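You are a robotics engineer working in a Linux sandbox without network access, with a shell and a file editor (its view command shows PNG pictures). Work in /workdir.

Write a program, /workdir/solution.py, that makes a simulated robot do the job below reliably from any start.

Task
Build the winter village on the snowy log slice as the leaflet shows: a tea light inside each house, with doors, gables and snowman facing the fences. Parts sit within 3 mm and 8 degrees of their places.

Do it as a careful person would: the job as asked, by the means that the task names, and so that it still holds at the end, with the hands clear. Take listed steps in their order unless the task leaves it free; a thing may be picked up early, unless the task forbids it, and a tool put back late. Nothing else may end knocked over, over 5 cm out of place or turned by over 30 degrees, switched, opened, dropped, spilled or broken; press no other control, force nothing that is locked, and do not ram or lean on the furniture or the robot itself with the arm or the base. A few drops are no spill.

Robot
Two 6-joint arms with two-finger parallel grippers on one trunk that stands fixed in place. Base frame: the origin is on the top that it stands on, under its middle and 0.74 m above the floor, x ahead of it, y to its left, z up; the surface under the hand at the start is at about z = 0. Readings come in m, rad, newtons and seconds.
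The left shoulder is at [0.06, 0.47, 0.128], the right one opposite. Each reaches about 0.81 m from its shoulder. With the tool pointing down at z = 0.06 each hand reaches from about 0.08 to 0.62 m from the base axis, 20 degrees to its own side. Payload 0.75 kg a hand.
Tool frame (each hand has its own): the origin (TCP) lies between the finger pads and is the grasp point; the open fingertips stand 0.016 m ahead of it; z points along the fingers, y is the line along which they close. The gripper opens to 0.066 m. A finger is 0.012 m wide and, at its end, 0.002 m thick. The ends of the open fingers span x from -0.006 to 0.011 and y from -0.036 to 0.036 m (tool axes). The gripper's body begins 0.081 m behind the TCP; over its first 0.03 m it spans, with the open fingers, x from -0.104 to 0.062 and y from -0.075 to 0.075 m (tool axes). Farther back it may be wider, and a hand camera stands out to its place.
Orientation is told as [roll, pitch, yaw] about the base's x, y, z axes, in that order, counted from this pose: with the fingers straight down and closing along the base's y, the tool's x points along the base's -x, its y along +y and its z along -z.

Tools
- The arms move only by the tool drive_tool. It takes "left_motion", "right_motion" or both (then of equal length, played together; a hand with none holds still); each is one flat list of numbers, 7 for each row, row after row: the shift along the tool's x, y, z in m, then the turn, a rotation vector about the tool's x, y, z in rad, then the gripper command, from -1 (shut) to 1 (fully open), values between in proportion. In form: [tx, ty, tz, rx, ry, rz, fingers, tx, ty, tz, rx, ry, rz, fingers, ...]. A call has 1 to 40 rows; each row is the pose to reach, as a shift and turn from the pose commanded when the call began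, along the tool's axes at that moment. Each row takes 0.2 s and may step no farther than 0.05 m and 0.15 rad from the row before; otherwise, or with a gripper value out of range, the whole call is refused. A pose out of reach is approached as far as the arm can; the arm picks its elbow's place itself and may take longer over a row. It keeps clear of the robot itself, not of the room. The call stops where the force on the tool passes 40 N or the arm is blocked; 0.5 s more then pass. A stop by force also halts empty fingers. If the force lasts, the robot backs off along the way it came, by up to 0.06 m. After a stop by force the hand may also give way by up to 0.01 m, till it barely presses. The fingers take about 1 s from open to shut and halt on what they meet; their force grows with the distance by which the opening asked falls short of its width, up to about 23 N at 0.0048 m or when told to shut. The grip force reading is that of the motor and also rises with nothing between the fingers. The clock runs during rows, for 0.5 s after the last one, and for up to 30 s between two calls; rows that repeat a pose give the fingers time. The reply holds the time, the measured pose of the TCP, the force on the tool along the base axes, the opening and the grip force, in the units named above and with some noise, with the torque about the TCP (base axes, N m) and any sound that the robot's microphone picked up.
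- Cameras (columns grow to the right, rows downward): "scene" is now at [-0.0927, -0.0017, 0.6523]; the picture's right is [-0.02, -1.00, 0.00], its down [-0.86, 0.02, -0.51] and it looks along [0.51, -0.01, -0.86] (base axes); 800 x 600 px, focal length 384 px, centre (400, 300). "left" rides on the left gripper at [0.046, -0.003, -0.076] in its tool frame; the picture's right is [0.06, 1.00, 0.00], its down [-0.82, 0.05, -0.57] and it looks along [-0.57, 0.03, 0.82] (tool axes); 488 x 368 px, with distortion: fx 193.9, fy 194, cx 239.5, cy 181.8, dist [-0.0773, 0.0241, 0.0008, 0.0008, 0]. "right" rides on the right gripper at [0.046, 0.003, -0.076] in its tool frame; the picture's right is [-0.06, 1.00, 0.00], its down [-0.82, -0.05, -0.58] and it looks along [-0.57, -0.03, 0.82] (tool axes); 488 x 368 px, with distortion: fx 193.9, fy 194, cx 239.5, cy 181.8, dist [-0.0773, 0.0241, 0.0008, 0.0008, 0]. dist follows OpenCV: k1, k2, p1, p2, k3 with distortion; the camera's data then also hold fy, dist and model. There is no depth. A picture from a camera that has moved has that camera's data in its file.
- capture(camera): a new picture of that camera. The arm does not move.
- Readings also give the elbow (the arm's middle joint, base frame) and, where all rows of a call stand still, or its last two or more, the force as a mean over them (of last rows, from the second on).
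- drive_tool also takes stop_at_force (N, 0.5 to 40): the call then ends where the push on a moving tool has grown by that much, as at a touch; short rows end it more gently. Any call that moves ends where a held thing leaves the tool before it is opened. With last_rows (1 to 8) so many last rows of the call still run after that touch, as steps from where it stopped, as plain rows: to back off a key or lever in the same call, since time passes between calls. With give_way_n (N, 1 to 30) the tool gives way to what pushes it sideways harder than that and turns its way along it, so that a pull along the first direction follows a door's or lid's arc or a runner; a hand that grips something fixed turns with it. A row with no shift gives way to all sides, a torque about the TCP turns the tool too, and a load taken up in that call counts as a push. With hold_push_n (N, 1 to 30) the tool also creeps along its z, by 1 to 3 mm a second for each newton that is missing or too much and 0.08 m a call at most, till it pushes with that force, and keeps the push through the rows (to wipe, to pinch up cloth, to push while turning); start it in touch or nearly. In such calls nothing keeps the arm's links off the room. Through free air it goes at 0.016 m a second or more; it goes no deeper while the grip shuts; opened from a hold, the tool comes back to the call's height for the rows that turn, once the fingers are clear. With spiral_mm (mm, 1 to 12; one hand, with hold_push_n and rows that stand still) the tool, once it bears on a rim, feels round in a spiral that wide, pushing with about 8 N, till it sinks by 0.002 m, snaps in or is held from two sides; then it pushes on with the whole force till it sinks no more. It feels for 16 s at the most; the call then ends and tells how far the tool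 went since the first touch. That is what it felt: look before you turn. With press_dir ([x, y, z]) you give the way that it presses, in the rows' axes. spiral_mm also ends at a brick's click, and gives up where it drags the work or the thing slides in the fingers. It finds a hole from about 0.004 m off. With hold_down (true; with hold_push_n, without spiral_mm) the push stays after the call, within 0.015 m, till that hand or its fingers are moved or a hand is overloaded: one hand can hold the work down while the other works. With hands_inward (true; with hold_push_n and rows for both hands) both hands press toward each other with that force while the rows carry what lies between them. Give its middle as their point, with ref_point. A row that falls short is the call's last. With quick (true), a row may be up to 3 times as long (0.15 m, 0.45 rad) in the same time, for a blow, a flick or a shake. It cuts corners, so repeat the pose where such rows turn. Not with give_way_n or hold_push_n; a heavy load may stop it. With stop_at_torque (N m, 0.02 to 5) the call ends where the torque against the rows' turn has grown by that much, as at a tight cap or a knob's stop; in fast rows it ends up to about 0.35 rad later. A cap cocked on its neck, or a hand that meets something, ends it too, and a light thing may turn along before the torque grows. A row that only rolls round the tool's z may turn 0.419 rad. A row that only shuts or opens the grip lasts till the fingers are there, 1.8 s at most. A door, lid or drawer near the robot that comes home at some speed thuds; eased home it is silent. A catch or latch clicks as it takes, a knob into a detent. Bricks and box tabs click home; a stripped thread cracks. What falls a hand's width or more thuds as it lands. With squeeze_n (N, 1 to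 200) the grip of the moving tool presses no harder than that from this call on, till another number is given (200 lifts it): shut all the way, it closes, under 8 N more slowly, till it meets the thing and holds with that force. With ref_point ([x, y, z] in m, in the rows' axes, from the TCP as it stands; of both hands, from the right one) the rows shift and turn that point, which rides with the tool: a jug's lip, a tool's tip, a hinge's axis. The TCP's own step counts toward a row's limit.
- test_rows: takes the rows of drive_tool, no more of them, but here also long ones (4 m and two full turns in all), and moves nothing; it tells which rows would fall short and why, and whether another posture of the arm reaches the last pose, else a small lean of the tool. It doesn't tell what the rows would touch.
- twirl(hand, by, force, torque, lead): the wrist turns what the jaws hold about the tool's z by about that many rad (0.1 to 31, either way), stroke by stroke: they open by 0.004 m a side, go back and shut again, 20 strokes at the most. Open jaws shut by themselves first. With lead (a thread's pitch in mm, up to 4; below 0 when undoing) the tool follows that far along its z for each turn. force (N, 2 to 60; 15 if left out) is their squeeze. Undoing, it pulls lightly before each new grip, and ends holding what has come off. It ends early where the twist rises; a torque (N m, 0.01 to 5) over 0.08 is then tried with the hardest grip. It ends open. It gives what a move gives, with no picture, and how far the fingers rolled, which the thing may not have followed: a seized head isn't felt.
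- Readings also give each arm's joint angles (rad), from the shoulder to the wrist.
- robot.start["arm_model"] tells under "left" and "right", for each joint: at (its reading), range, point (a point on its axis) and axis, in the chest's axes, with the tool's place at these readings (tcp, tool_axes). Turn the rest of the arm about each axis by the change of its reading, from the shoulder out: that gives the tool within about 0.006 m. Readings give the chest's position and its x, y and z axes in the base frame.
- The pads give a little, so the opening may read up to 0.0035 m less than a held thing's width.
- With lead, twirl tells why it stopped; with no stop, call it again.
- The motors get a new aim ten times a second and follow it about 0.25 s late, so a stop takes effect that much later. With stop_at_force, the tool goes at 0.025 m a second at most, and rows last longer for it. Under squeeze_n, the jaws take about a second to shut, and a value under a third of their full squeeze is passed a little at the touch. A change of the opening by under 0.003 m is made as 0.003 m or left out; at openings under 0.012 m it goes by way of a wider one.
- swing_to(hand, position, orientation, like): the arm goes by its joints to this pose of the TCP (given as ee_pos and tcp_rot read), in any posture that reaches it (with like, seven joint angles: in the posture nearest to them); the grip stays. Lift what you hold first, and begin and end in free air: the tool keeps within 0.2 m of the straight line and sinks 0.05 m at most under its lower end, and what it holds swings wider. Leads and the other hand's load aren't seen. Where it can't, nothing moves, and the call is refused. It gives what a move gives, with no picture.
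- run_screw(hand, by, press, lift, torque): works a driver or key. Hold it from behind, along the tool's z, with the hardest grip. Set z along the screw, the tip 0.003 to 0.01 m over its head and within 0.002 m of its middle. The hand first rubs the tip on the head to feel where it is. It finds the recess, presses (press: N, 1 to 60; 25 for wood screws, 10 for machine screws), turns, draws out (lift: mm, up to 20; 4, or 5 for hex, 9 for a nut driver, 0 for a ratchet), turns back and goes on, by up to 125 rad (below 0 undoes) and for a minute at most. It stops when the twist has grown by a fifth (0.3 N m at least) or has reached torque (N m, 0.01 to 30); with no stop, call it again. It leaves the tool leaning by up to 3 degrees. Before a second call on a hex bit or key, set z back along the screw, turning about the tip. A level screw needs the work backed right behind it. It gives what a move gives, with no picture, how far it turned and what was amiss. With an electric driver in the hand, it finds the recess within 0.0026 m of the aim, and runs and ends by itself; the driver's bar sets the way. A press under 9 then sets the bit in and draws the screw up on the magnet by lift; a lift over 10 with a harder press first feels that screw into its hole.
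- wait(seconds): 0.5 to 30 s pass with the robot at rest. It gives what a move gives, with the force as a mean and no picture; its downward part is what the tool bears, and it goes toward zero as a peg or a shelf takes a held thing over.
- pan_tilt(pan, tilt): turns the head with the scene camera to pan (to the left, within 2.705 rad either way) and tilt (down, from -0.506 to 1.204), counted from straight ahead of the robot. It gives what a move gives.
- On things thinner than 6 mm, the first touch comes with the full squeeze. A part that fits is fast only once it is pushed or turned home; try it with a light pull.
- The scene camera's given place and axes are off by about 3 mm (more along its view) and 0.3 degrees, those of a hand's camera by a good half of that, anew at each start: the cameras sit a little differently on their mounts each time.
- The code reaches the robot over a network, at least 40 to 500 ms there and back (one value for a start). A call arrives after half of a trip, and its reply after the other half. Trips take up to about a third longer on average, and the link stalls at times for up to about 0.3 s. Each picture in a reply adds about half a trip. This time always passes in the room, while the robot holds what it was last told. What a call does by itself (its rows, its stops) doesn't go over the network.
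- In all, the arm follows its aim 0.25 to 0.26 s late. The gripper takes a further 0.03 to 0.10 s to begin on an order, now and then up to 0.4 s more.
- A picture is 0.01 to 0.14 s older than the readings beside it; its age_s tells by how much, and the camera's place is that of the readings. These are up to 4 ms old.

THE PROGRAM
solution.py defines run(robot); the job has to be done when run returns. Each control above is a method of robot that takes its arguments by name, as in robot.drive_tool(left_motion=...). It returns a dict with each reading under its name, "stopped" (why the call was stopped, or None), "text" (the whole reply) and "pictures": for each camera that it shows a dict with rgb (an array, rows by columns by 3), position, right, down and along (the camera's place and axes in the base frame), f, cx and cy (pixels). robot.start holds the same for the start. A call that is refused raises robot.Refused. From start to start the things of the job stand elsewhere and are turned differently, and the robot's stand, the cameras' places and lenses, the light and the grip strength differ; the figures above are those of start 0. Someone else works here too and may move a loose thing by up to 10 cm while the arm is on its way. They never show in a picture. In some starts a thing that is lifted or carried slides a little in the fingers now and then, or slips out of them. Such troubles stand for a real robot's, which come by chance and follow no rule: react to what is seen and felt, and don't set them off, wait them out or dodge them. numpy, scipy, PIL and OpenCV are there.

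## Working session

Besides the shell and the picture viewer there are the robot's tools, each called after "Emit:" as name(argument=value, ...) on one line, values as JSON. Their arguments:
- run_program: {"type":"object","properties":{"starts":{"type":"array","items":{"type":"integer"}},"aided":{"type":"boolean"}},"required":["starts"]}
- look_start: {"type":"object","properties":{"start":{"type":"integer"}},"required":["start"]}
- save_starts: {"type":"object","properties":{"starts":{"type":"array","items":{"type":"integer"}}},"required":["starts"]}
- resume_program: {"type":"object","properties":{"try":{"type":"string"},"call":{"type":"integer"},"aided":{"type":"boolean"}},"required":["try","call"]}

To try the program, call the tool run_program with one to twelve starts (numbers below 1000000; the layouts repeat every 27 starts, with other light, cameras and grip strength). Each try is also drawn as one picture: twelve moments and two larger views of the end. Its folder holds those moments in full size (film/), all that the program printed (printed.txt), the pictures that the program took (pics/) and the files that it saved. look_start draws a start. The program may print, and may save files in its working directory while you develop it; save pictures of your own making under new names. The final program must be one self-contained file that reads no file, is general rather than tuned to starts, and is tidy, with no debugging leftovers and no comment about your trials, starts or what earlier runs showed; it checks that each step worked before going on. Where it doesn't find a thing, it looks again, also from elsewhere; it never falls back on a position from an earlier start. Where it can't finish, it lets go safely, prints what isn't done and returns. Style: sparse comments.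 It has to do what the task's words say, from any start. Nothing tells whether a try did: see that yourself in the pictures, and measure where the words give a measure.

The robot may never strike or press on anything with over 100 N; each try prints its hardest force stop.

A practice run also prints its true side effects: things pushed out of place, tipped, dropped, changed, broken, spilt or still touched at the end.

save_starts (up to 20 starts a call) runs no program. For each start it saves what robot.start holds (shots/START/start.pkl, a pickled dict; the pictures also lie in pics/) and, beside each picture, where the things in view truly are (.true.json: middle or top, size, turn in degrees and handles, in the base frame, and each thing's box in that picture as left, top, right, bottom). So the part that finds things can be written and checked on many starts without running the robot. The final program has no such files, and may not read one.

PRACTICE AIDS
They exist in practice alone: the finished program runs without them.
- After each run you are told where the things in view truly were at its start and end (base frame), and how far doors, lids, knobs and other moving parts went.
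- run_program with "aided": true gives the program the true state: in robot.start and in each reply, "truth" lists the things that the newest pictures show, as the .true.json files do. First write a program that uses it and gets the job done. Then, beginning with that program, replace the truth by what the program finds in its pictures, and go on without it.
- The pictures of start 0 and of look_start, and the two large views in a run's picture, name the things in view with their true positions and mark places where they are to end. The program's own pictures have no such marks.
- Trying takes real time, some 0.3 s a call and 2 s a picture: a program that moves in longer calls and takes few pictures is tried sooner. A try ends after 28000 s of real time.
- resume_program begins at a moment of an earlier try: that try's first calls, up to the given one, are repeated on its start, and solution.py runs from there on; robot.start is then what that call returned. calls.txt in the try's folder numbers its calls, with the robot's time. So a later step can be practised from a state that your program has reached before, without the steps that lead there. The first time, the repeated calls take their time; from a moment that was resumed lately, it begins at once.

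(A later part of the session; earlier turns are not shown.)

```bash
cd /workdir; cat src/c_vision.py src/d_arm.py
```

```text
# ---------------------------------------------------------------- pictures

class View:
    """A picture without its lens distortion, and the camera's pose."""

    def __init__(self, picture, T, blockers=()):
        self.T, self.f, self.mid = T, picture['f'], np.array([picture['cx'], picture['cy']])
        self.rgb = np.ascontiguousarray(picture['rgb'])
        self.size = np.array(self.rgb.shape[1::-1])
        if picture.get('dist') is not None:
            given, plain = (np.array([[self.f, 0, self.mid[0]], [0, fy, self.mid[1]], [0, 0, 1]])
                            for fy in (picture['fy'], self.f))
            maps = cv2.initUndistortRectifyMap(given, np.array(picture['dist']), None, plain, tuple(self.size), cv2.CV_32FC1)
            self.rgb = cv2.remap(self.rgb, *maps, cv2.INTER_CUBIC)
        self.grey = self.rgb.astype(np.float32)
        self.free = np.zeros(self.rgb.shape[:2], np.uint8)
        self.free[3:-3, 3:-3] = 1
        self.colours = None
        for quads in blockers:
            self.block(quads)

    def pixels(self, P):
        """Where points in the camera's frame lie in the picture."""
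        return P[..., :2] * (self.f / np.maximum(P[..., 2:], 3)) + self.mid

    def rays(self, uv):
        return np.c_[(uv - self.mid) / self.f, np.ones(len(uv))]

    def index(self, uv):
        ij = np.clip(uv + .5, 0, self.size - 1).astype(np.int32)
        return ij[..., 1] * self.size[0] + ij[..., 0]

    def shows(self, P):
        P = apply(inv(self.T), P)
        return (self.free.ravel()[self.index(self.pixels(P))] > 0) & (P[..., 2] > 10)

    def cover(self, quads, grow=0):
        mask = np.zeros_like(self.free)
        quads = apply(inv(self.T), quads)
        for q in np.clip(self.pixels(quads[quads[..., 2].max(1) > 3]), -2e4, 2e4):
            cv2.fillConvexPoly(mask, (q * 8).astype(np.int32), 1, shift=3)
        return cv2.dilate(mask, np.ones((2 * grow + 1,) * 2, np.uint8)) > 0

    def block(self, quads):
        self.free[self.cover(quads, 3)] = 0

    def classify(self, board_points, tint=None):
        """How well each pixel suits each material, with the board as the measure of light and colour cast."""
        seen = board_points[self.shows(board_points)]
        pixels = self.grey.reshape(-1, 3)
        samples = pixels[self.index(self.pixels(apply(inv(self.T), seen)))]
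        samples = samples[(samples[:, 2] > 1.04 * samples[:, 0]) & (samples[:, 1] < 215)] / BOARD_RGB
        if tint is None:
            tint = unit(np.median(samples, 0) if len(samples) > 12 else np.ones(3))
        samples = samples[norm(unit(samples) - tint) < .04]
        self.tint, gain = tint, tint * np.median(norm(samples if len(samples) > 8 else pixels[::50] / BOARD_RGB))
        r, g, b = np.log(cv2.GaussianBlur(self.grey, (0, 0), .6).reshape(-1, 3) / gain.astype(np.float32) + 20).T
        shade = np.where(pixels[:, 1] > 245, 5.7, (r + g + b) / 3), r - b, g - (r + b) / 2
        odds = []
        for row in PALETTE:
            light, warm, green = (feature - mean for feature, mean in zip(shade, row))
            far = (light / row[3]) ** 2 + ((warm - row[6] * light) / row[4]) ** 2
            far = 1 + (far + ((green - row[7] * light - row[8] * warm) / row[5]) ** 2) / 5
            odds.append(row[3:6].prod() ** -.6 / (far * far * far))
        self.colours = np.minimum(400 * np.array(odds) / np.max(odds, 0), 255).astype(np.uint8)
        self.known = self.colours[[BOARD, TABLE]].max(0)
        self.depth = np.where(self.free.ravel(), 5000, -5000).astype(np.int16)

    def suits(self, material, at):
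        return self.colours[material, at] * np.float32(1 / 255)

    def trace(self, mesh, T, at):
        """The depth and the face of a body at these pixels."""
        return cast(apply(inv(self.T) @ T, mesh.quads), self.rays(np.c_[at % self.size[0], at // self.size[0]]))

    def explain(self, mesh, T):
        """Marks the pixels that this body accounts for, and what it hides."""
        at = np.flatnonzero(self.cover(apply(T, mesh.quads), 1))
        for part in np.array_split(at, 1 + len(at) // 8000):
            self.depth[part] = np.minimum(self.depth[part], self.trace(mesh, T, part)[0])
        self.known[at] = np.maximum(self.known[at], self.colours[:, at][np.unique(mesh.material)].max(0))


def faces_before(view, bodies, rays):
    """The solid faces, in the camera's frame, of those bodies that may lie on the rays."""
    axis = unit(unit(rays).mean(0))
    cone = np.arccos(np.clip(unit(rays) @ axis, -1, 1)).max()
    faces = [np.zeros((0, 4, 3))]
    for mesh, T in bodies:
        T = inv(view.T) @ T
        centre = point(T, mesh.centre)
        if np.arccos(unit(centre) @ axis * .999999) < cone + np.arcsin(min(1, mesh.radius / norm(centre))) * 1.05:
            faces.append(apply(T, mesh.solid))
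    return np.concatenate(faces)


def outline_of(mesh, T, step):
    """Points (camera frame) on the edges that face the camera, their direction, span and the materials beside them."""
    ends, face, twin, sharp = mesh.edges
    eye = inv(T)[:3, 3]
    facing = (mesh.normal * unit(eye - mesh.quads[:, 0])).sum(1)
    rim = (facing[twin] <= 0) | (twin < 0)
    drawn = (facing[face] > np.where(twin < 0, .15, 0)) & (rim | sharp & (facing[face] > .08) & (facing[twin] > .08))
    face, twin, rim = face[drawn], twin[drawn], rim[drawn]
    a, b = np.moveaxis(apply(T, ends[drawn]), 1, 0)
    length = norm(unit(a) - unit(b)) / step
    count = np.ceil(length).astype(int)
    i = np.repeat(np.arange(len(a)), count)
    u = (np.arange(len(i)) - np.repeat(np.cumsum(count) - count, count) + .5) / count[i]
    outer = np.where(rim, mesh.beneath[face], mesh.material[twin])
    return a[i] + u[:, None] * (b - a)[i], (b - a)[i], mesh.trust * length[i] / count[i], mesh.material[face][i], outer[i]


class Contour:
    """The visible edges of bodies in a view, and the picture's edges that lie near each of their points."""

    def __init__(self, view, bodies, others, reach):
        camera = inv(view.T)
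        found = [outline_of(mesh, camera @ T, (3 if mesh.radius < 100 else 5) / view.f) for mesh, T in bodies]
        P, along, span, inner, outer = (np.concatenate(a) for a in zip(*found))
        keep = np.flatnonzero((view.free.ravel()[view.index(view.pixels(P))] > 0) & (P[:, 2] > 10))
        if len(keep):
            rays = P[keep] / P[keep, 2:]
            keep = keep[cast(faces_before(view, bodies + others, rays), rays)[0] > P[keep, 2] - 1.5]
        self.view, self.P, self.span = view, P[keep], span[keep]
        self.inner, self.outer = inner[keep], outer[keep]
        self.uv = view.pixels(self.P)
        tangent = unit(view.pixels(self.P + .01 * unit(along[keep])) - self.uv)
        self.normal = tangent @ [[0, 1], [-1, 0]]
        self.world = apply(view.T, self.P)
        if len(keep):
            self.scan(tangent, int(np.ceil(reach)))

    def scan(self, tangent, reach):
        view = self.view
        s = np.arange(-reach - 2, reach + 2.1, .5)
        lines = self.uv[:, None] + s[:, None] * self.normal[:, None]
        left, mid, right = (cv2.remap(view.grey, (lines + k * tangent[:, None]).astype(np.float32), None, cv2.INTER_CUBIC)
                            for k in (-1, 0, 1))
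        profile = (left + mid + right) / 3
        across = norm(profile[:, 2:] - profile[:, :-2])
        slant = norm(right - left)[:, 1:-1] / 2
        before, peak, after = across[:, 2:-4], across[:, 3:-3], across[:, 4:-2]
        at = view.index(lines)
        free = view.free.ravel()[at]
        is_peak = (peak >= before) & (peak > after) & (free[:, 2:-6] & free[:, 6:-2] > 0)
        self.offset = s[4:-4] + .25 * (before - after) / np.minimum(before - 2 * peak + after, -1e-6) * is_peak
        # Bright faces glare over their edges.
        near, far = profile[:, 2:-6, 1], profile[:, 6:-2, 1]
        self.offset += .3 * (far - near) / (far + near + 1) + .15 * np.sign(far - near) * (np.maximum(far, near) > 250)
        floor = 3 + .025 * norm(profile[:, 4:-4])
        self.strength = is_peak * peak ** 2 / (peak ** 2 + floor ** 2 + 4 * slant[:, 3:-3] ** 2)
        if view.colours is not None:
            inner, outer = (view.suits(m[:, None], at) for m in (self.inner, self.outer))
            a, b = np.s_[:, 1:-7], np.s_[:, 7:-1]
            fits = np.where((self.inner == self.outer)[:, None], .6 * np.minimum(inner[a], inner[b]),
                            np.maximum(inner[a] * (1 - .7 * inner[b]), (self.outer >= 0)[:, None] * outer[b] * (1 - .7 * outer[a])))
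            self.strength *= .2 + .8 * fits

    def errors(self, M, width):
        """After the motion M: the points, how far the matching edges lie from them, and how well they match."""
        world = apply(M, self.world)
        P = apply(inv(self.view.T), world)
        gap = self.offset - ((self.view.pixels(P) - self.uv) * self.normal).sum(1)[:, None]
        weight = self.strength ** 2 * np.exp(-.5 * (gap / width) ** 2)
        total = weight.sum(1)
        slope = np.c_[self.normal, -(self.normal * P[:, :2]).sum(1) / P[:, 2]] * (self.view.f / P[:, 2:])
        return world, slope @ self.view.T[:3, :3].T, (weight * gap).sum(1) / (total + 1e-9), total / (total + .06)


def refine(bodies, views, sigma, frame=None, others=(), widths=(5, 2.5, 1.3, .8), start=np.eye(4)):
    """Moves rigidly joined bodies onto the pictures' edges; sigma tells how far they may be off, in a frame.
    Returns the motion and what the pictures tell about it."""
    frame = shift(point(bodies[0][1], bodies[0][0].centre)) if frame is None else rigid(frame)
    M, seen = start, np.zeros((6, 6))
    for width in widths:
        contours = [Contour(v, [(mesh, M @ T) for mesh, T in bodies], list(others), 2.2 * width) for v in views]
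        base = inv(M)
        for _ in range(4):
            seen, pull = np.zeros((6, 6)), np.zeros(6)
            for c in contours:
                if len(c.P):
                    world, slope, gap, weight = c.errors(M @ base, width)
                    slope = slope @ frame[:3, :3]
                    J = np.c_[slope, np.cross(apply(inv(frame), world), slope)]
                    weight = weight * c.span / (.3 + width ** 2)
                    seen += J.T @ (J * weight[:, None])
                    pull += J.T @ (gap * weight)
            step = np.linalg.solve(seen + np.diag(sigma ** -2), pull - twist(inv(frame) @ M @ frame) / sigma ** 2)
            M = rigid(frame @ from_twist(step) @ inv(frame) @ M)
    return M, seen


def climb(score, sigma, rounds=6, count=300):
    """The best-scoring twist, found by sampling ever closer around the good ones."""
    mean, best = np.zeros(len(sigma)), np.zeros(len(sigma))
    for _ in range(rounds):
        tried = np.r_[[best], mean + RANDOM.standard_normal((count, len(sigma))) * sigma]
        good = tried[np.argsort(-score(tried))[:count // 8]]
        mean, best, sigma = good.mean(0), good[0], .25 * sigma + .75 * good.std(0)
    return best


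def align_camera(view, bodies, sigma):
    """Corrects the view's pose by fixed bodies: by colour, then by edges. Returns what the edges tell of it."""
    rays = view.rays(np.argwhere(view.free[::10, ::10])[:, ::-1] * 10.)
    depth, face = cast(np.concatenate([apply(inv(view.T) @ T, mesh.quads) for mesh, T in bodies]), rays)
    hit = np.isfinite(depth)
    P, material = rays[hit] * depth[hit, None], np.concatenate([mesh.material for mesh, _ in bodies])[face[hit]]
    material = np.where(material == SNOW, WHITE, material)
    weight = 1 / np.sqrt(np.bincount(material)[material] + 20)

    def score(v):
        at = view.index(view.pixels(apply(from_twist(v), P)))
        return np.where(view.free.ravel()[at], view.suits(material, at), .5) @ weight

    start = view.T @ from_twist(climb(score, sigma * [.3, .3, .3, 1, 1, 1])) @ inv(view.T)
    M, seen = refine(bodies, [view], sigma, view.T, widths=(6, 4, 2.5, 1.3, .8), start=start)
    view.T = inv(M) @ view.T
    return seen


# ---------------------------------------------------------------- finding things

def evidence(mesh, T, views, count=72):
    """For each pose, the area of the pictures that the body would newly account for."""
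    points, materials, areas = mesh.looks
    gain = np.zeros(len(T))
    for view in views:
        C = np.float32(inv(view.T) @ T)
        centre = point(C, mesh.centre)
        i = np.flatnonzero((abs(view.pixels(centre) - view.mid) < .6 * view.size).all(1) & (centre[:, 2] > 30))
        look = (-(centre[i, None] @ C[i, :3, :3])[:, 0] @ DIRECTIONS.T).argmax(1)
        P = apply(C[i], points[look, :count])
        at = view.index(view.pixels(P))
        seen = view.depth[at] > P[..., 2] - 12
        weight = areas[look] * np.minimum(1, view.f * 1.6 / centre[i, 2])
        material = materials[look, :count]
        suits, known = view.suits(material, at), view.known[at] * np.float32(1 / 255)
        gain[i] += weight * (seen * TELLING[material] * (suits * (1 - known) - .5 * known * (1 - suits))).mean(1)
    return gain


def occupied(views, spots):
    """Those of the spots where most views show something that is not yet accounted for."""
    odd, seen = np.zeros((2, len(spots)))
    for view in views:
        P = apply(inv(view.T), spots)
        at = view.index(view.pixels(P))
        shown = (view.depth[at] > P[:, 2]) & (P[:, 2] > 30)
        odd, seen = odd + shown * (view.known[at] < 128), seen + shown
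    return spots[odd > .5 * seen + .2]


def varied(T, mesh, count):
    """The first of these poses that differ from one another, only a few for one place."""
    centres, upright, open_, kept = point(T, mesh.centre), T[:, 2, 2] > .9999, np.ones(len(T), bool), []
    crowd = np.zeros(len(T))
    while len(kept) < count and open_.any():
        i = open_.argmax()
        near = norm(centres - centres[i]) < 24
        crowd += near
        open_ &= (crowd < 3 + count // 12) & ~(near & (T[:, :3, 2] @ T[i, :3, 2] > .75) & (upright == upright[i]))
        kept.append(i)
    return T[kept]


def search(mesh, views, spots, ground):
    """The best poses of a body, bred from random ways to rest on the spots."""
    count, feet = 5000, thinned(mesh.corners, 10)
    lean = RANDOM.choice([0, 0, 0, 0, 20, 33, 90, 90, 103, 135, 180], count) * DEG
    spin = RANDOM.integers(0, 4, count) * np.pi / 2 + (lean < 1) * RANDOM.uniform(0, 2, count)
    T = (shift(RANDOM.choice(spots, count) * [1, 1, -9]) @ turn(Z, RANDOM.uniform(0, 2 * np.pi, count)) @ turn(Y, lean)
         @ turn(Z, spin) @ shift(-mesh.centre))
    for keep, step, detail in ((48, 1, 18), (36, .9, 24), (24, .7, 36), (18, .6, 36), (12, .5, 48), (11, .4, 72),
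                               (9, .25, 72), (8, .15, 72), (8, 0, 72)):
        P = apply(T, feet)
        floor = np.minimum(ground.height(P), BOARD_HEIGHT + SLICE_HEIGHT)
        sunk = (floor - P[..., 2]).max(1)
        T[:, 2, 3] += sunk - np.clip(sunk, -5, np.where(floor.max(1) > BOARD_HEIGHT, 10, 2))
        order = np.argsort(-evidence(mesh, T, views, detail) * (1 + .04 * T[:, 2, 2] + .04 * (T[:, 2, 2] > .9999)))
        T = varied(T[order], mesh, keep)
        if step:
            T = np.tile(T, (max(20, 360 // keep), 1, 1))
            change = RANDOM.standard_normal((len(T), 6)) * spread(6, 6, 4, 14, 14, 30) * step
            change *= RANDOM.random(change.shape) < [.7, .7, .5, .4, .4, .6]
            change[:keep] = 0
            centre = shift(point(T, mesh.centre))
            T = centre @ from_twist(change) @ inv(centre) @ T
    return T


def agreement(bodies, views, others=()):
    """The length of the bodies' edges that the views confirm, and the length that should show."""
    found = due = 1e-6
    for view in views:
        contour = Contour(view, bodies, list(others), 2)
        if len(contour.P):
            found, due = found + contour.span @ contour.errors(np.eye(4), .7)[3], due + contour.span.sum()
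    return np.array([found, due])


def likeness(mesh, T, views):
    """How well the pictures' colours suit the body, in log units."""
    total = 0
    for view in views:
        at = np.flatnonzero(view.cover(apply(T, mesh.solid), 1))
        depth, face = view.trace(mesh, T, at)
        seen = depth < view.depth[at] + 6
        suits = view.suits(mesh.material[face[seen]], at[seen])
        total += np.log(.1 + suits).sum() + .8 * seen.sum()
    return total


def fitted(mesh, T, views, others, ground):
    """The pose that the edges give, upright where that suits nearly as well, and the share of edges confirmed."""
    views = [v for v in views if v.shows(point(T, mesh.centre)[None])[0]]
    T = refine([(mesh, T)], views, spread(4, 4, 4, 8, 8, 10), others=others, widths=(3, 2, 1.3, .8))[0] @ T
    share = np.divide(*agreement([(mesh, T)], views, others))
    centre = point(T, mesh.centre)
    floor = ground.height(centre)
    floor = BOARD_HEIGHT if floor == RACK_HEIGHT else floor
    if abs(T[2, 2]) > .96 and abs(centre[2] - mesh.centre[2] - floor) < 9:
        up = shift([*centre[:2], floor]) @ turn(Z, np.arctan2(T[1, 0], T[0, 0])) @ shift(mesh.centre * [-1, -1, 0])
        up = refine([(mesh, up)], views, spread(3, 3, .05, .02, .02, 8), others=others, widths=(2, 1.3, .8))[0] @ up
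        up_share = np.divide(*agreement([(mesh, up)], views, others)) + .08
        if up_share > share:
            return up, up_share
    return T, share


def find(kinds, views, others, ground):
    """Poses for as many of these kinds of part as show, the clearest first."""
    spots = level(np.mgrid[70:650:5, -580:580:5].reshape(2, -1).T, 0)
    spots[:, 2] = ground.height(spots)
    spots = spots[(spots[:, 2] < 50) & (np.hypot(spots[:, 0] - 60, abs(spots[:, 1]) - 470) > 108)]
    spots = np.concatenate([spots + height * Z for height in (8, 22, 55)])
    left, others, best, found, tried = list(kinds), list(others), {}, [], 0
    while left:
        kind = max(left, key=lambda k: best[k][0] if k in best else np.inf)
        mesh = MESHES[kind]
        if kind in best and best[kind][0] <= 25:
            if len(found) == tried:
                break
            best, tried = {}, len(found)
        elif kind in best and evidence(mesh, best[kind][2][None], views)[0] > .85 * best[kind][1]:
            T = best.pop(kind)[2]
            kind = max((k for k in left if k.split()[-1] == kind.split()[-1] == 'roof' or k == kind),
                       key=lambda k: likeness(MESHES[k], T, views))
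            left.remove(kind)
            found.append((kind, T))
            others.append((MESHES[kind], T))
            for view in views:
                view.explain(MESHES[kind], T)
            continue
        spots = occupied(views, spots)
        best[kind] = 0, 0, None
        for T in search(mesh, views, spots, ground) if len(spots) else ():
            if .36 * evidence(mesh, T[None], views)[0] > best[kind][0]:
                T, share = fitted(mesh, T, views, others, ground)
                gain = evidence(mesh, T[None], views)[0]
                best[kind] = max(best[kind], (gain * np.clip(share - .28, 0, .4), gain, T), key=lambda b: b[0])
    return found


# ---------------------------------------------------------------- arms

UPPER_ARM, ELBOW_BEND, FOREARM, WRIST = np.hypot(300, 59.55), np.arctan2(59.55, 300), 300, 199.7
LOWEST = np.array([-3.054, -1.815, .035, -3.054, .25, -3.054]) + .06
HIGHEST = np.array([3.054, 1.2217, 3.107, 3.054, 2.199, 3.054]) - .06
POINTING_DOWN = np.diag([-1., 1, -1])
JITTER = np.array([1.2, 1.8, 3, 1.5, 1.7, 1.5]) / 1000
CALIBRATION_SPREAD = np.r_[np.array([1.2, .8, .8, 3, 1.5, 4]) * DEG, spread(2, 2, 2, .2, .2, .2), 5, 5, 2]


class Setback(Exception):
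    """A step did not go as planned; the job looks again and goes on from what it finds."""


def wrap(a):
    return (a + np.pi) % (2 * np.pi) - np.pi


def forward(shoulder, q):
    q = np.moveaxis(q, -1, 0)
    waist = shift(shoulder) @ turn(Z, q[0])
    elbow = waist @ turn(Y, q[1] + ELBOW_BEND) @ shift(UPPER_ARM * Z) @ turn(Y, q[2] - ELBOW_BEND)
    return elbow @ shift(FOREARM * Z) @ turn(Z, q[3]) @ turn(Y, q[4]) @ turn(Z, q[5]) @ shift(WRIST * Z)


def inverse(shoulder, T):
    """Joint angles, elbow up; NaN beyond reach."""
    x, y, z = np.moveaxis(point(T, -WRIST * Z) - shoulder, -1, 0)
    c = (x * x + y * y + z * z - UPPER_ARM ** 2 - FOREARM ** 2) / (2 * UPPER_ARM * FOREARM)
    bend = np.arccos(np.clip(c, -1, 1))
    waist = np.arctan2(y, x)
    lean = np.arctan2(np.hypot(x, y), z) - np.arctan2(FOREARM * np.sin(bend), UPPER_ARM + FOREARM * np.cos(bend))
    M = inv(turn(Z, waist) @ turn(Y, lean + bend)) @ T
    q = np.stack([waist, lean - ELBOW_BEND, bend + ELBOW_BEND, np.arctan2(M[..., 1, 2], M[..., 0, 2]), tilt_of(M),
                  np.arctan2(M[..., 2, 1], -M[..., 2, 0])], -1)
    return np.where((abs(c) < .96)[..., None], q, np.nan)


def sag(q):
    """How far gravity moves each joint from its aim."""
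    return np.array([0, .02 * np.sin(q[1] + ELBOW_BEND) + .007 * np.sin(q[1] + q[2] + q[4]), 0, 0, 0, 0])


def friction(q):
    """How far each joint's aim has to lead it before it moves."""
    load = np.sin(q[1] + ELBOW_BEND) + .7 * np.sin(q[1] + q[2]) + .3 * np.sin(q[1] + q[2] + q[4])
    return np.array([1.8, 8 + 8.5 * max(load, 0), 5.5, 1.5, 2.5, 2.3]) / 1000


def camera_pose(picture):
    u, _, v = np.linalg.svd(np.array([picture['right'], picture['down'], picture['along']]).T)
    return pose(u @ v, np.array(picture['position']) * 1000)


class Arm:
    def __init__(self, robot, name):
        self.robot, self.name, self.side = robot, name, 1 if name == 'left' else -1
        self.shoulder = np.array([60, 470 * self.side, 128.1])
        self.errors, self.sightings = np.zeros(len(CALIBRATION_SPREAD)), []
        self.opening, self.held, self.tint = OPEN, None, None
        self.read(robot.start)
        self.mount = inv(forward(self.shoulder, self.q)) @ camera_pose(robot.start['pictures'][name])
        self.aim, self.bias = self.q, -sag(self.q)

    def read(self, reply):
        R = Rotation.from_euler('xyz', reply[self.name + '_tcp_rot']).as_matrix() @ POINTING_DOWN
        exact = inverse(self.shoulder, pose(R, np.array(reply[self.name + '_ee_pos']) * 1000))
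        q = np.delete(reply[self.name + '_joint angles'], 2) * [-self.side, 1, 1, -self.side, 1, -self.side]
        self.q = exact if abs(exact - q).max() < .005 else q
        self.width = reply[self.name + '_grip_width'] * 1000

    def tool(self, q=None, errors=None):
        """Where the tool truly is at these joint readings."""
        errors = self.errors if errors is None else errors
        return forward(self.shoulder + errors[12:15], (self.q if q is None else q) + errors[:6])

    def camera(self, q=None, errors=None):
        errors = self.errors if errors is None else errors
        return self.tool(q, errors) @ self.mount @ from_twist(errors[6:12])

    def joints(self, T):
        q = wrap(inverse(self.shoulder + self.errors[12:15], T) - self.errors[:6])
        return np.where(((q > LOWEST) & (q < HIGHEST)).all(-1, keepdims=True), q, np.nan)

    def calibrate(self, T, seen):
        """Adds a sighting of the camera's true pose and fits the errors of the joints and the mount anew."""
        doubt = np.linalg.inv(seen / 4 + np.diag(spread(99, 99, 99, 30, 30, 30) ** -2)) + np.diag(spread(.7, .7, .7, .2, .2, .2) ** 2)
        self.sightings.append((self.q, inv(T), np.linalg.inv(np.linalg.cholesky(doubt))))
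        q, back, weight = (np.array(a) for a in zip(*self.sightings))

        def misfit(errors):
            off = back @ self.camera(q, errors)
            off = np.c_[off[:, :3, 3], Rotation.from_matrix(off[:, :3, :3]).as_rotvec()]
            return np.r_[(weight @ off[..., None]).ravel(), errors / CALIBRATION_SPREAD]

        fit = least_squares(misfit, self.errors, loss='soft_l1', f_scale=1.5, x_scale=CALIBRATION_SPREAD)
        self.errors = fit.x
        note('cal', self.name, fit.x[:6] / DEG, fit.x[6:9], fit.x[12:], 'res', fit.fun[-21:-15])

    def slack(self):
        """How far each joint's aim pulls ahead of it."""
        return self.aim + sag(self.q) + self.bias - self.q

    def send(self, aims, touching=False, **options):
        """Plays joint aims as rows of the tool. In free air, what the joints then read corrects their bias."""
        before, trail = self.q, np.r_[[self.aim], aims]
        for first in range(0, len(aims), 40):
            part = aims[first:first + 40]
            steps = inv(forward(self.shoulder, self.aim)) @ forward(self.shoulder, part)
            rows = np.c_[steps[:, :3, 3] / 1000, Rotation.from_matrix(steps[:, :3, :3]).as_rotvec(),
                         np.full(len(part), 2 * self.opening / OPEN - 1)]
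            try:
                reply = self.robot.drive_tool(**{self.name + '_motion': rows.ravel().tolist()}, **options)
            except self.robot.Refused as refusal:
                raise Setback(str(refusal)) from None
            self.read(reply)
            self.aim = part[-1]
            if reply['stopped']:
                self.aim = self.q
                raise Setback(reply['stopped'])
        if not touching:
            limit, way = friction(self.q), np.sign(trail[-1] - trail[-3:][0])
            lead = np.where(way * (self.q - before) > .002, way * limit, np.clip(self.slack(), -limit, limit))
            self.bias = self.bias + lead - self.slack()

    def follow(self, way, step=40, rest=1, **options):
        """Moves through joint readings, leading each joint by its friction."""
        aims, before, lead = [self.aim], self.q, np.clip(self.slack(), -friction(self.q), friction(self.q))
        for q in way:
            turned = np.where(abs(q - before) > .0006, np.sign(q - before) * friction(q), lead)
            if abs(turned - lead).max() > .015:
                aims.append(before + .8 * turned - sag(before) - self.bias)
            before, lead = q, turned
            for count in itertools.count(1):
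                stretch = np.linspace(aims[-1], q + lead - sag(q) - self.bias, count + 1)
                T = forward(self.shoulder, stretch)
                hops = inv(T[:-1]) @ T[1:]
                if norm(hops[:, :3, 3]).max() < step and Rotation.from_matrix(hops[:, :3, :3]).magnitude().max() < .14:
                    break
            aims += list(stretch[1:])
        self.send(np.array(aims[1:] + aims[-1:] * rest), **options)

    def glide(self, T, step=12, **options):
        """Moves the tool straight to a pose."""
        start = self.tool()
        change = twist(inv(start) @ T)
        way = self.joints(start @ from_twist(np.linspace(0, 1, 2 + int(norm(change[:3]) / 30))[1:, None] * change))
        if not abs(way - self.q).max() < 1:
            raise Setback('a pose is out of reach')
        self.follow(way, step, **options)

    def jacobian(self, at):
        T = self.tool(self.q + np.r_[np.zeros((1, 6)), 1e-5 * np.eye(6)])
        return offset(T[0], T[1:], at).T / 1e-5

    def settle(self, goal, at, tolerance, tries=5, hovering=False):
        """Brings a point of the tool to where the goal has it, with those joints that spoil least by their jitter.
        When hovering, the shoulder is left to close the gap later. Returns the error that is left."""
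        for tried in range(tries + 1):
            J, error = self.jacobian(at) / tolerance[:, None], offset(self.tool(), goal, at) / tolerance
            options = []
            for used in itertools.product((False, True), repeat=6):
                used, change = np.array(used), np.zeros(6)
                free = used | (np.arange(6) == 1) & hovering
                change[free] = np.linalg.lstsq(J[:, free], error, rcond=None)[0]
                left = error - J @ change
                options.append((left @ left + ((J * JITTER * used) ** 2).sum() + .05 * used.sum(), change * used, left))
            left, change = options[0][2], min(options, key=lambda o: o[0])[1]
            note('settle', left * tolerance / spread(1, 1, 1, 1, 1, 1), change * 1000, self.slack() * 1000)
            if max(norm(left[:2]), abs(left[2:]).max()) < 1 or not change.any() or tried == tries:
                return left * tolerance
            self.follow([self.q + change], 12, rest=0)

    def relax(self):
        self.send((self.aim - self.slack())[None], touching=True)

    def grip(self, opening, **options):
        self.opening = min(opening, OPEN)
        self.send(self.aim[None], touching=True, **options)

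    def looking(self, target, distance, heading, pitch):
        """The tool's pose from which the camera sees the target just beyond the fingertips."""
        T = turn(Z, heading) @ turn(Y, -pitch) @ pose(POINTING_DOWN)
        return shift(target) @ T @ shift(-self.mount[:3, 3] - np.multiply.outer(distance, unit(Z - .25 * X)))
```

```bash
cd /workdir; cat src/e_space.py src/f_grasp.py src/g_scene.py
```

```text
# ---------------------------------------------------------------- free space

class Relief:
    """The height of whatever stands at each place, also widened by several margins."""
    CELL, CORNER, SHAPE, MARGINS = 1.5, np.array([-90, -720]), (560, 960), (0, 1.5, 3, 4.5, 7.5, 12)

    def __init__(self, heights):
        self.heights = heights

    @classmethod
    def of_room(cls, board, village):
        cells = level(np.indices(cls.SHAPE).reshape(2, -1).T * cls.CELL + cls.CORNER, 0)
        x, y, _ = apply(inv(board), cells).T

        def within(xs, ys):
            return (x > xs[0]) & (x < xs[1]) & (y > ys[0]) & (y < ys[1])

        base = np.hypot(cells[:, 0] - 60, abs(cells[:, 1]) - 470)
        layers = [within(BOARD_X, BOARD_Y) * BOARD_HEIGHT, *[within(*r) * RACK_HEIGHT for r in RACKS],
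                  (norm((apply(inv(village), cells)[:, :2] - [2, 0]) / SLICE_SIZE) < 1) * (BOARD_HEIGHT + SLICE_HEIGHT),
                  (abs(y) < 217) * np.clip((x - 170) * 2.25, 0, 285), ((x > 340) | (y > 640) | (norm(cells) < 55)) * 900,
                  np.interp(base, (55, 60, 76, 80, 104, 106), (220, 95, 95, 22, 22, 0))]
        return cls(np.max(layers, 0).reshape(cls.SHAPE).astype(np.float32))

    def index(self, P):
        ij = np.clip((P[..., :2] - self.CORNER) / self.CELL + .5, 0, np.subtract(self.SHAPE, 1)).astype(np.int32)
        return ij[..., 0] * self.SHAPE[1] + ij[..., 1]

    def height(self, P):
        return self.heights.ravel()[self.index(P)]

    def including(self, bodies):
        heights = self.heights.copy()
        for mesh, T in bodies:
            P = apply(T, mesh.skin)
            np.maximum.at(heights.ravel(), self.index(P), P[:, 2])
        return Relief(cv2.morphologyEx(heights, cv2.MORPH_CLOSE, np.ones((3, 3))))

    @cached_property
    def widened(self):
        sizes = [2 * round(m / self.CELL) + 1 for m in self.MARGINS]
        return [cv2.dilate(self.heights, cv2.getStructuringElement(cv2.MORPH_ELLIPSE, (k, k))).ravel() for k in sizes]

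    def clearance(self, P, above):
        """For each set of points the widest margin by which all stay clear, or -1."""
        at, z = self.index(P), P[..., 2] - above
        return np.max([np.where((z > h[at]).all(-1), m, -1) for m, h in zip(self.MARGINS, self.widened)], 0)

    def room(self, arm, q, opening, above=1.5):
        """How clear the hand stays in each posture; -1 where it touches anything or the arm itself."""
        room = np.full(len(q), -1.)
        ok = np.flatnonzero(np.isfinite(q[:, 0]))
        if len(ok):
            q = q[ok]
            T = arm.tool(q)
            hand, wrist = apply(T, HAND_POINTS), point(T, -WRIST * Z)
            elbow = arm.shoulder + point(turn(Z, q[:, 0]) @ turn(Y, q[:, 1] + ELBOW_BEND), UPPER_ARM * Z)
            front = hand[:, HAND_POINTS[:, 2] > -150]
            apart = np.minimum(distance_to(front, arm.shoulder[None], elbow) - 20, distance_to(front, elbow, wrist)) > 30
            forearm = np.linspace(elbow, wrist, 8, axis=1)
            clear = np.minimum(self.clearance(apply(T, both(FINGER_POINTS, np.broadcast_to(opening, len(room))[ok])), above), self.clearance(hand, above + 6) - 3)
            room[ok] = np.where(apart & (self.clearance(forearm, 55) > 10), np.maximum(clear, -1), -1)
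        return room

    def passable(self, arm, q, need=7):
        """Whether the hand and what it holds stay that clear in each posture."""
        ok = self.room(arm, q, max(arm.width, arm.opening), 1 + need) >= need
        if arm.held is not None and need > 5 and ok.any():
            ok[ok] = self.clearance(apply(arm.tool(q[ok]) @ arm.held.in_hand, arm.held.mesh.corners), 10) >= need
        return ok


def distance_to(P, a, b):
    """The least distance of each set of points from its segment."""
    P, d = P - a[:, None], (b - a)[:, None]
    return norm(P - d * np.clip((P * d).sum(-1) / (d * d).sum(-1), 0, 1)[..., None]).min(1)


def raised(arm, q, height):
    T = arm.tool(q)
    up = arm.joints(shift(height * Z) @ T)
    if abs(up - q).max() < .9:
        return up
    return q - np.eye(6)[1] * height / max(norm(T[:2, 3] - arm.shoulder[:2]), 300)


def route(arm, goal, relief):
    """Postures that lead to the goal as low as is safe for the hand and its load."""
    def clear(a, b, need):
        return relief.passable(arm, np.linspace(a, b, 3 + int(abs(b - a) @ [50, 50, 40, 20, 20, 8])), need).all()

    if not np.isfinite(goal).all():
        raise Setback('a pose is out of reach')
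    heights = (0, 20, 45, 75, 110, 150)
    pairs = sorted(itertools.product(heights, repeat=2), key=sum)
    for via in ([], [arm.joints(shift([330, 230 * arm.side, 230]) @ pose(POINTING_DOWN))]):
        for up, down in pairs:
            way = [raised(arm, arm.q, up)] + via + [raised(arm, goal, down)]
            if all(clear(a, b, 7) for a, b in zip(way, way[1:])) and (not down or clear(way[-1], goal, 0)):
                return way[not up:] + [goal] * bool(down)
    raise Setback('no free way for the hand')


# ---------------------------------------------------------------- grasps

# Into how many equal positions a full turn divides, the squeeze in N, and the tool's best lean in degrees.
HANDLING = {'light': (24, 12, 0), 'house': (1, 14, 0), 'roof': (2, 14, 0), 'tower': (4, 14, 0), 'spire': (4, 14, 0),
            'fir': (24, 6, 25), 'lamp': (24, 12, 0), 'snowman': (1, 12, 0), 'fence': (2, 14, 0)}

# Height of the pads, width, first heading and step between headings of the jaws, greatest lean, and a cost.
GRIPS = {
    'light': [(19, 35, 0, 15, 45, 0), (10, 35, 0, 15, 120, 3)], 'house': [(34, 48, 0, 90, 45, 0), (25, 48, 0, 90, 180, 1)],
    'roof': [(15, 51, 90, 180, 180, 0), (10, 58.6, 0, 180, 180, 6)], 'tower': [(66, 26, 0, 90, 60, 0), (45, 26, 0, 90, 180, 1)],
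    'spire': [(8.5, 29, 0, 90, 120, 0)], 'green fir': [(28, 34, 0, 15, 120, 0)], 'teal fir': [(27, 28, 0, 15, 120, 0)],
    'lamp': [(63, 15, 0, 15, 120, 0)], 'snowman': [(54.5, 12.4, 0, 15, 30, 0), (22.5, 25.4, 0, 15, 120, 2)],
    'fence': [(24, 4, 90, 180, 180, 0), (20, 56, 0, 180, 120, 6)],
}

# How far from upright a part rests on its side, where that is not a right angle.
LYING = {'fir': 104, 'snowman': 97, 'spire': 107}
APPROACH = 45


class Part:
    def __init__(self, kind, T):
        self.kind, self.family, self.mesh, self.T = kind, kind.split()[-1], MESHES[kind], T
        self.symmetry, self.squeeze, self.lean = HANDLING[self.family]
        self.views, self.oriented = [], self.symmetry > 1
        self.in_hand = self.as_taken = None

    @property
    def body(self):
        return self.mesh, self.T

    @property
    def centre(self):
        return point(self.T, self.mesh.centre)

    @property
    def upright(self):
        return self.T[2, 2] > .9995

    def grasps(self):
        """The tool's poses in the part's frame, the widths held and their costs."""
        found = [(turn(Z, heading * DEG) @ shift(height * Z) @ turn(Y, -lean * DEG) @ pose(POINTING_DOWN) @ shift(-PAD),
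                  width, cost + ((lean - self.lean) / 22) ** 2 / (1 + abs(lean - self.lean) / 50))
                 for height, width, first, step, limit, cost in GRIPS.get(self.kind) or GRIPS[self.family]
                 for heading in range(first, 360, step) for lean in np.arange(-limit, limit + 1, 7.5)]
        grasps, widths, costs = (np.array(a) for a in zip(*found))
        if self.family == 'snowman' and self.upright:
            costs += 1.5 * (1 + grasps[:, 0, 0])  # The hand's camera should see the nose.
        return grasps, widths, costs


def backed(T, distance):
    """The tool's pose drawn back as steeply as its fingers allow."""
    across = T[..., :3, 1]
    return shift(distance * unit(Z - across * across[..., 2:])) @ T


def posture_cost(arm, T):
    """How awkward each of the tool's poses is, with the way to it, and the joints for it."""
    cost, q = np.full(len(T), np.inf), np.full((len(T), 6), np.nan)
    ok = np.flatnonzero((T[:, 2, 2] < -.45) & (abs(T[:, 2, 1]) < .65))
    if len(ok):
        q[ok], back = arm.joints(T[ok]), arm.joints(backed(T[ok], APPROACH))
        near = np.minimum(q[ok] - LOWEST, HIGHEST - q[ok]).min(1)
        bent = np.minimum(q[ok, 2], back[:, 2]) - ELBOW_BEND
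        cost[ok] = (3 * (1 + T[ok, 2, 2]) + 2 * T[ok, 2, 1] ** 2 + 4 * np.exp(-near / .08) + 12 * np.exp(-(bent - .28) / .1)
                    + 3 * np.exp(-(q[ok, 4] - .25) / .2) + .05 * q[ok, 5] ** 2)
        cost[ok[~(abs(back - q[ok]).max(1) < .7)]] = np.inf
    return cost, q


def openings(arm, q, widths, relief, spares):
    """A cost for how tight each posture is, and the best opening for it."""
    costs = []
    for spare in spares:
        spare = np.minimum(spare, OPEN - widths)
        room = relief.room(arm, q, widths + spare, 1)
        costs.append((np.where(room < 0, np.inf, 5 / (1 + abs(room)) + 12 / spare), widths + spare))
    costs = np.array(costs)
    return costs[costs[:, 0].argmin(0), :, np.arange(len(q))].T


class Plan:
    """The cheapest way for one of the arms to take a part, or to keep its hold, and bring it to one of the targets."""

    def __init__(self, arms, part, targets, extra, relief, limit=40):
        self.cost, self.part, self.arm, self.final = limit, part, None, False
        if part.in_hand is not None:
            arm = next(arm for arm in arms if arm.held is part)
            width = np.array([min(arm.width + 1, OPEN - 2)])
            self.deliver(arm, inv(part.in_hand)[None], width, width, np.zeros(1), targets, extra, relief)
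            return
        grasps, widths, own = part.grasps()
        for arm in arms:
            cost, q = posture_cost(arm, part.T @ grasps)
            ok = np.flatnonzero(cost + own < self.cost)
            tight, opening = openings(arm, q[ok], widths[ok], relief, (8, 12, 22))
            cost = (cost + own)[ok] + tight
            ok, cost, opening = (a[cost < self.cost] for a in (ok, cost, opening))
            self.deliver(arm, grasps[ok], widths[ok], opening, cost, targets, extra, relief)

    def deliver(self, arm, grasps, widths, opening, cost, targets, extra, relief):
        there, q = posture_cost(arm, (targets[:, None] @ grasps).reshape(-1, 4, 4))
        total = (there.reshape(len(targets), len(grasps)) + cost + extra[:, None]).ravel()
        order = np.argsort(total)[:4000]
        for batch in np.array_split(order, 1 + len(order) // 150):
            if not len(batch) or total[batch[0]] + 1.2 >= self.cost:
                break
            tight, release = openings(arm, q[batch], widths[batch % len(grasps)], relief, (6, 9, 14))
            i = (total[batch] + tight).argmin()
            if total[batch[i]] + tight[i] < self.cost:
                target, n = divmod(batch[i], len(grasps))
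                self.cost, self.arm, self.target = total[batch[i]] + tight[i], arm, targets[target]
                self.grasp, self.width, self.opening, self.release = grasps[n], widths[n], opening[n], release[i]


def free_spots(relief, radius, count=8):
    """Level, empty places, well apart and within easy reach, and a cost for each."""
    heights = relief.heights
    steps = cv2.morphologyEx(heights, cv2.MORPH_GRADIENT, np.ones((3, 3))) > 1
    space = cv2.distanceTransform(np.uint8(~steps & (heights <= BOARD_HEIGHT)), cv2.DIST_L2, 5).ravel() * relief.CELL
    taken = cv2.distanceTransform(np.uint8(heights <= RACK_HEIGHT), cv2.DIST_L2, 5).ravel() * relief.CELL
    spots = level(np.mgrid[100:560:10, -480:481:10].reshape(2, -1).T, 0)
    spots[:, 2], at = relief.height(spots), relief.index(spots)
    reach = np.hypot(spots[:, 0] - 60, abs(spots[:, 1]) - 470)
    cost = np.where(space[at] > radius + 6, ((reach - 340) / 110) ** 2 + 6 * np.exp(-(taken[at] - radius) / 25), np.inf)
    kept, open_ = [], cost < np.inf
    while len(kept) < count and open_.any():
        kept.append(np.where(open_, cost, np.inf).argmin())
        open_ &= norm(spots - spots[kept[-1]]) > 85
    return spots[kept], cost[kept]


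def resting_poses(part, relief):
    """Where and how a part can be set down to be taken anew, and the cost that is then still to come."""
    attitudes = [(np.eye(4), 6)] * (part.family not in ('lamp', 'fence'))
    if part.T[2, 2] < .5 or not attitudes:
        lean = LYING.get(part.family, 90) * DEG
        attitudes += [(turn(Y, lean) @ turn(Z, k * np.pi / 2), 20) for k in range(0, 4, 2 if part.family == 'fence' else 1)]
    poses, costs = [], []
    for attitude, later in attitudes:
        corners = apply(attitude, part.mesh.corners)
        middle = point(attitude, part.mesh.centre) * [1, 1, 0] + corners[:, 2].min() * Z
        spots, cost = free_spots(relief, norm((corners - middle)[:, :2]).max(), 8 if later < 10 else 4)
        poses.append(shift(spots)[:, None] @ turn(Z, np.arange(18) * 20 * DEG) @ shift(-middle) @ attitude)
        costs.append(np.repeat(cost + later, 18))
    return np.concatenate(poses).reshape(-1, 4, 4), np.concatenate(costs)


# ---------------------------------------------------------------- what is known of the table

BOARD_POSE = shift([330, 0, 0])
BOARD_POINTS = level(np.mgrid[-160:145:10, -390:395:10].reshape(2, -1).T, BOARD_HEIGHT)
BOARD_POINTS = apply(BOARD_POSE, BOARD_POINTS[norm(BOARD_POINTS[:, :2] / (SLICE_SIZE + 20)) > 1])
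FURNITURE = [(mesh, BOARD_POSE) for mesh in (BOARD_MESH, LEAFLET, TABLE_MESH)]
CLOSE = (4, 2.5, 1.3, .8)

# The leaflet's steps: the part, its recess, the step that it stands on, and the heights of the rim and of its seat.
STEPS = (
    *[('tea light', colour, None, -6, -10) for colour in ('red', 'white', 'blue')],
    *[(colour + ' house', colour, None, 0, -6) for colour in ('red', 'white', 'blue')],
    *[(colour + ' roof', colour, 3 + i, 46, 40) for i, colour in enumerate(('red', 'white', 'blue'))],
    ('tower', 'tower', None, 0, -10), ('spire', 'tower', 9, 91, 84.5),
    ('green fir', 'back', None, 0, -10), ('green fir', 'left', None, 0, -10), ('teal fir', 'right', None, 0, -10),
    ('lamp', 'lamp', None, 0, -10), ('snowman', 'snowman', None, 0, -10),
    ('fence', 'left slot', None, 0, -10), ('fence', 'right slot', None, 0, -10),
)


def levelled(T):
    return shift([*T[:2, 3], BOARD_HEIGHT + SLICE_HEIGHT]) @ turn(Z, yaw_of(T))


class Scene:
    """The poses of the slice and of the parts, and which steps are built."""

    def __init__(self):
        self.village = BOARD_POSE @ shift([-2, 0, BOARD_HEIGHT + SLICE_HEIGHT])
        self.ground = Relief.of_room(BOARD_POSE, self.village)
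        self.parts, self.built = [], {}

    def slice(self):
        return [(HOLES, self.village), (SLICE, self.village)]

    def loose(self):
        return [p for p in self.parts if p not in self.built.values()]

    def bodies(self, *without):
        return [p.body for p in self.parts if p not in without] + [(SLICE, self.village), FURNITURE[0]]

    def relief(self, without=None):
        return self.ground.including([p.body for p in self.parts if p is not without and p.in_hand is None])

    def seat(self, index):
        """The pose in which a step's part is to end, and how far below the rim that is."""
        _, recess, under, rim, seat = STEPS[index]
        base = self.village @ shift([*RECESSES[recess][0], 0]) if under is None else self.built[under].T
        return base @ shift(seat * Z), rim - seat

    def forget(self, part):
        self.parts.remove(part)
        self.built = {i: p for i, p in self.built.items() if p is not part}
        self.built = {i: p for i, p in self.built.items() if STEPS[i][2] is None or STEPS[i][2] in self.built}

    def move_village(self, T):
        for part in self.built.values():
            part.T = rigid(T @ inv(self.village) @ part.T)
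        self.village = rigid(T)

    def fit_village(self, views, sigma, widths=CLOSE):
        """Fits the slice and what is built on it to the views. Returns the share of edges that they confirm."""
        def joined():
            return self.slice() + [p.body for p in self.built.values()]

        self.move_village(levelled(self.village))
        others = [p.body for p in self.loose()]
        self.move_village(refine(joined(), views, sigma, self.village, others, widths)[0] @ self.village)
        return np.divide(*agreement(joined(), views, others))

    def find_village(self, views):
        """Looks for the slice where it was, and else all around."""
        before, sigma = levelled(self.village), spread(4, 4, .05, .02, .02, 3)
        tried = [(self.fit_village(views, sigma), self.village)]
        if tried[0][0] < .5:
            best = climb(lambda v: evidence(SLICE, before @ from_twist(v), views), spread(60, 60, 0, 0, 0, 20), 8)
            for change in RANDOM.standard_normal((12, 6)) * spread(3, 3, 0, 0, 0, 5):
                self.move_village(before @ from_twist(best + change))
                tried.append((self.fit_village(views, 2 * sigma, (7, *CLOSE)), self.village))
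        share, T = max(tried, key=lambda t: t[0])
        note('find village', share, T)
        self.move_village(T if share > .35 else before)
        if share <= .35:
            raise Setback('the log slice is not to be seen')
        self.ground = Relief.of_room(BOARD_POSE, self.village)

    def refit(self, part, views, sigma, widths=CLOSE):
        """A part's pose as the views have it near the known one, the share of edges confirmed, and their length."""
        others = self.bodies(part)
        T = refine([part.body], views, sigma, None, others, widths)[0] @ part.T
        found, due = agreement([(part.mesh, T)], views, others)
        return T, found / due, due

    def update(self, views):
        """Keeps the parts that the views still show in their places, and searches for the others."""
        self.find_village(views)
        for part in [p for p in self.parts if p.in_hand is None]:
            T, share, due = self.refit(part, views, spread(1, 1, .3, .3, .3, 2), (2, 1.3, .8))
            note('keep', part.kind, share, due)
            if due > 20 and share < .25:
                self.forget(part)
            elif part in self.loose():
                part.T = T
        for view in views:
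            for body in self.slice()[:1] + self.bodies():
                view.explain(*body)
            table, leaflet = (view.cover(apply(BOARD_POSE, mesh.quads)) for mesh in (TABLE_MESH, LEAFLET))
            view.known[(~table | leaflet | view.cover(ARM_BASES.quads)).ravel()] = 255
        missing = Counter(step[0] for step in STEPS) - Counter(p.kind for p in self.parts)
        for kind, T in find(missing.elements(), views, self.bodies(), self.ground):
            self.parts.append(Part(kind, T))
            note('found', kind, T)
        for part in self.parts:
            part.views = [v for v in views if v.shows(part.centre[None])[0]]
```

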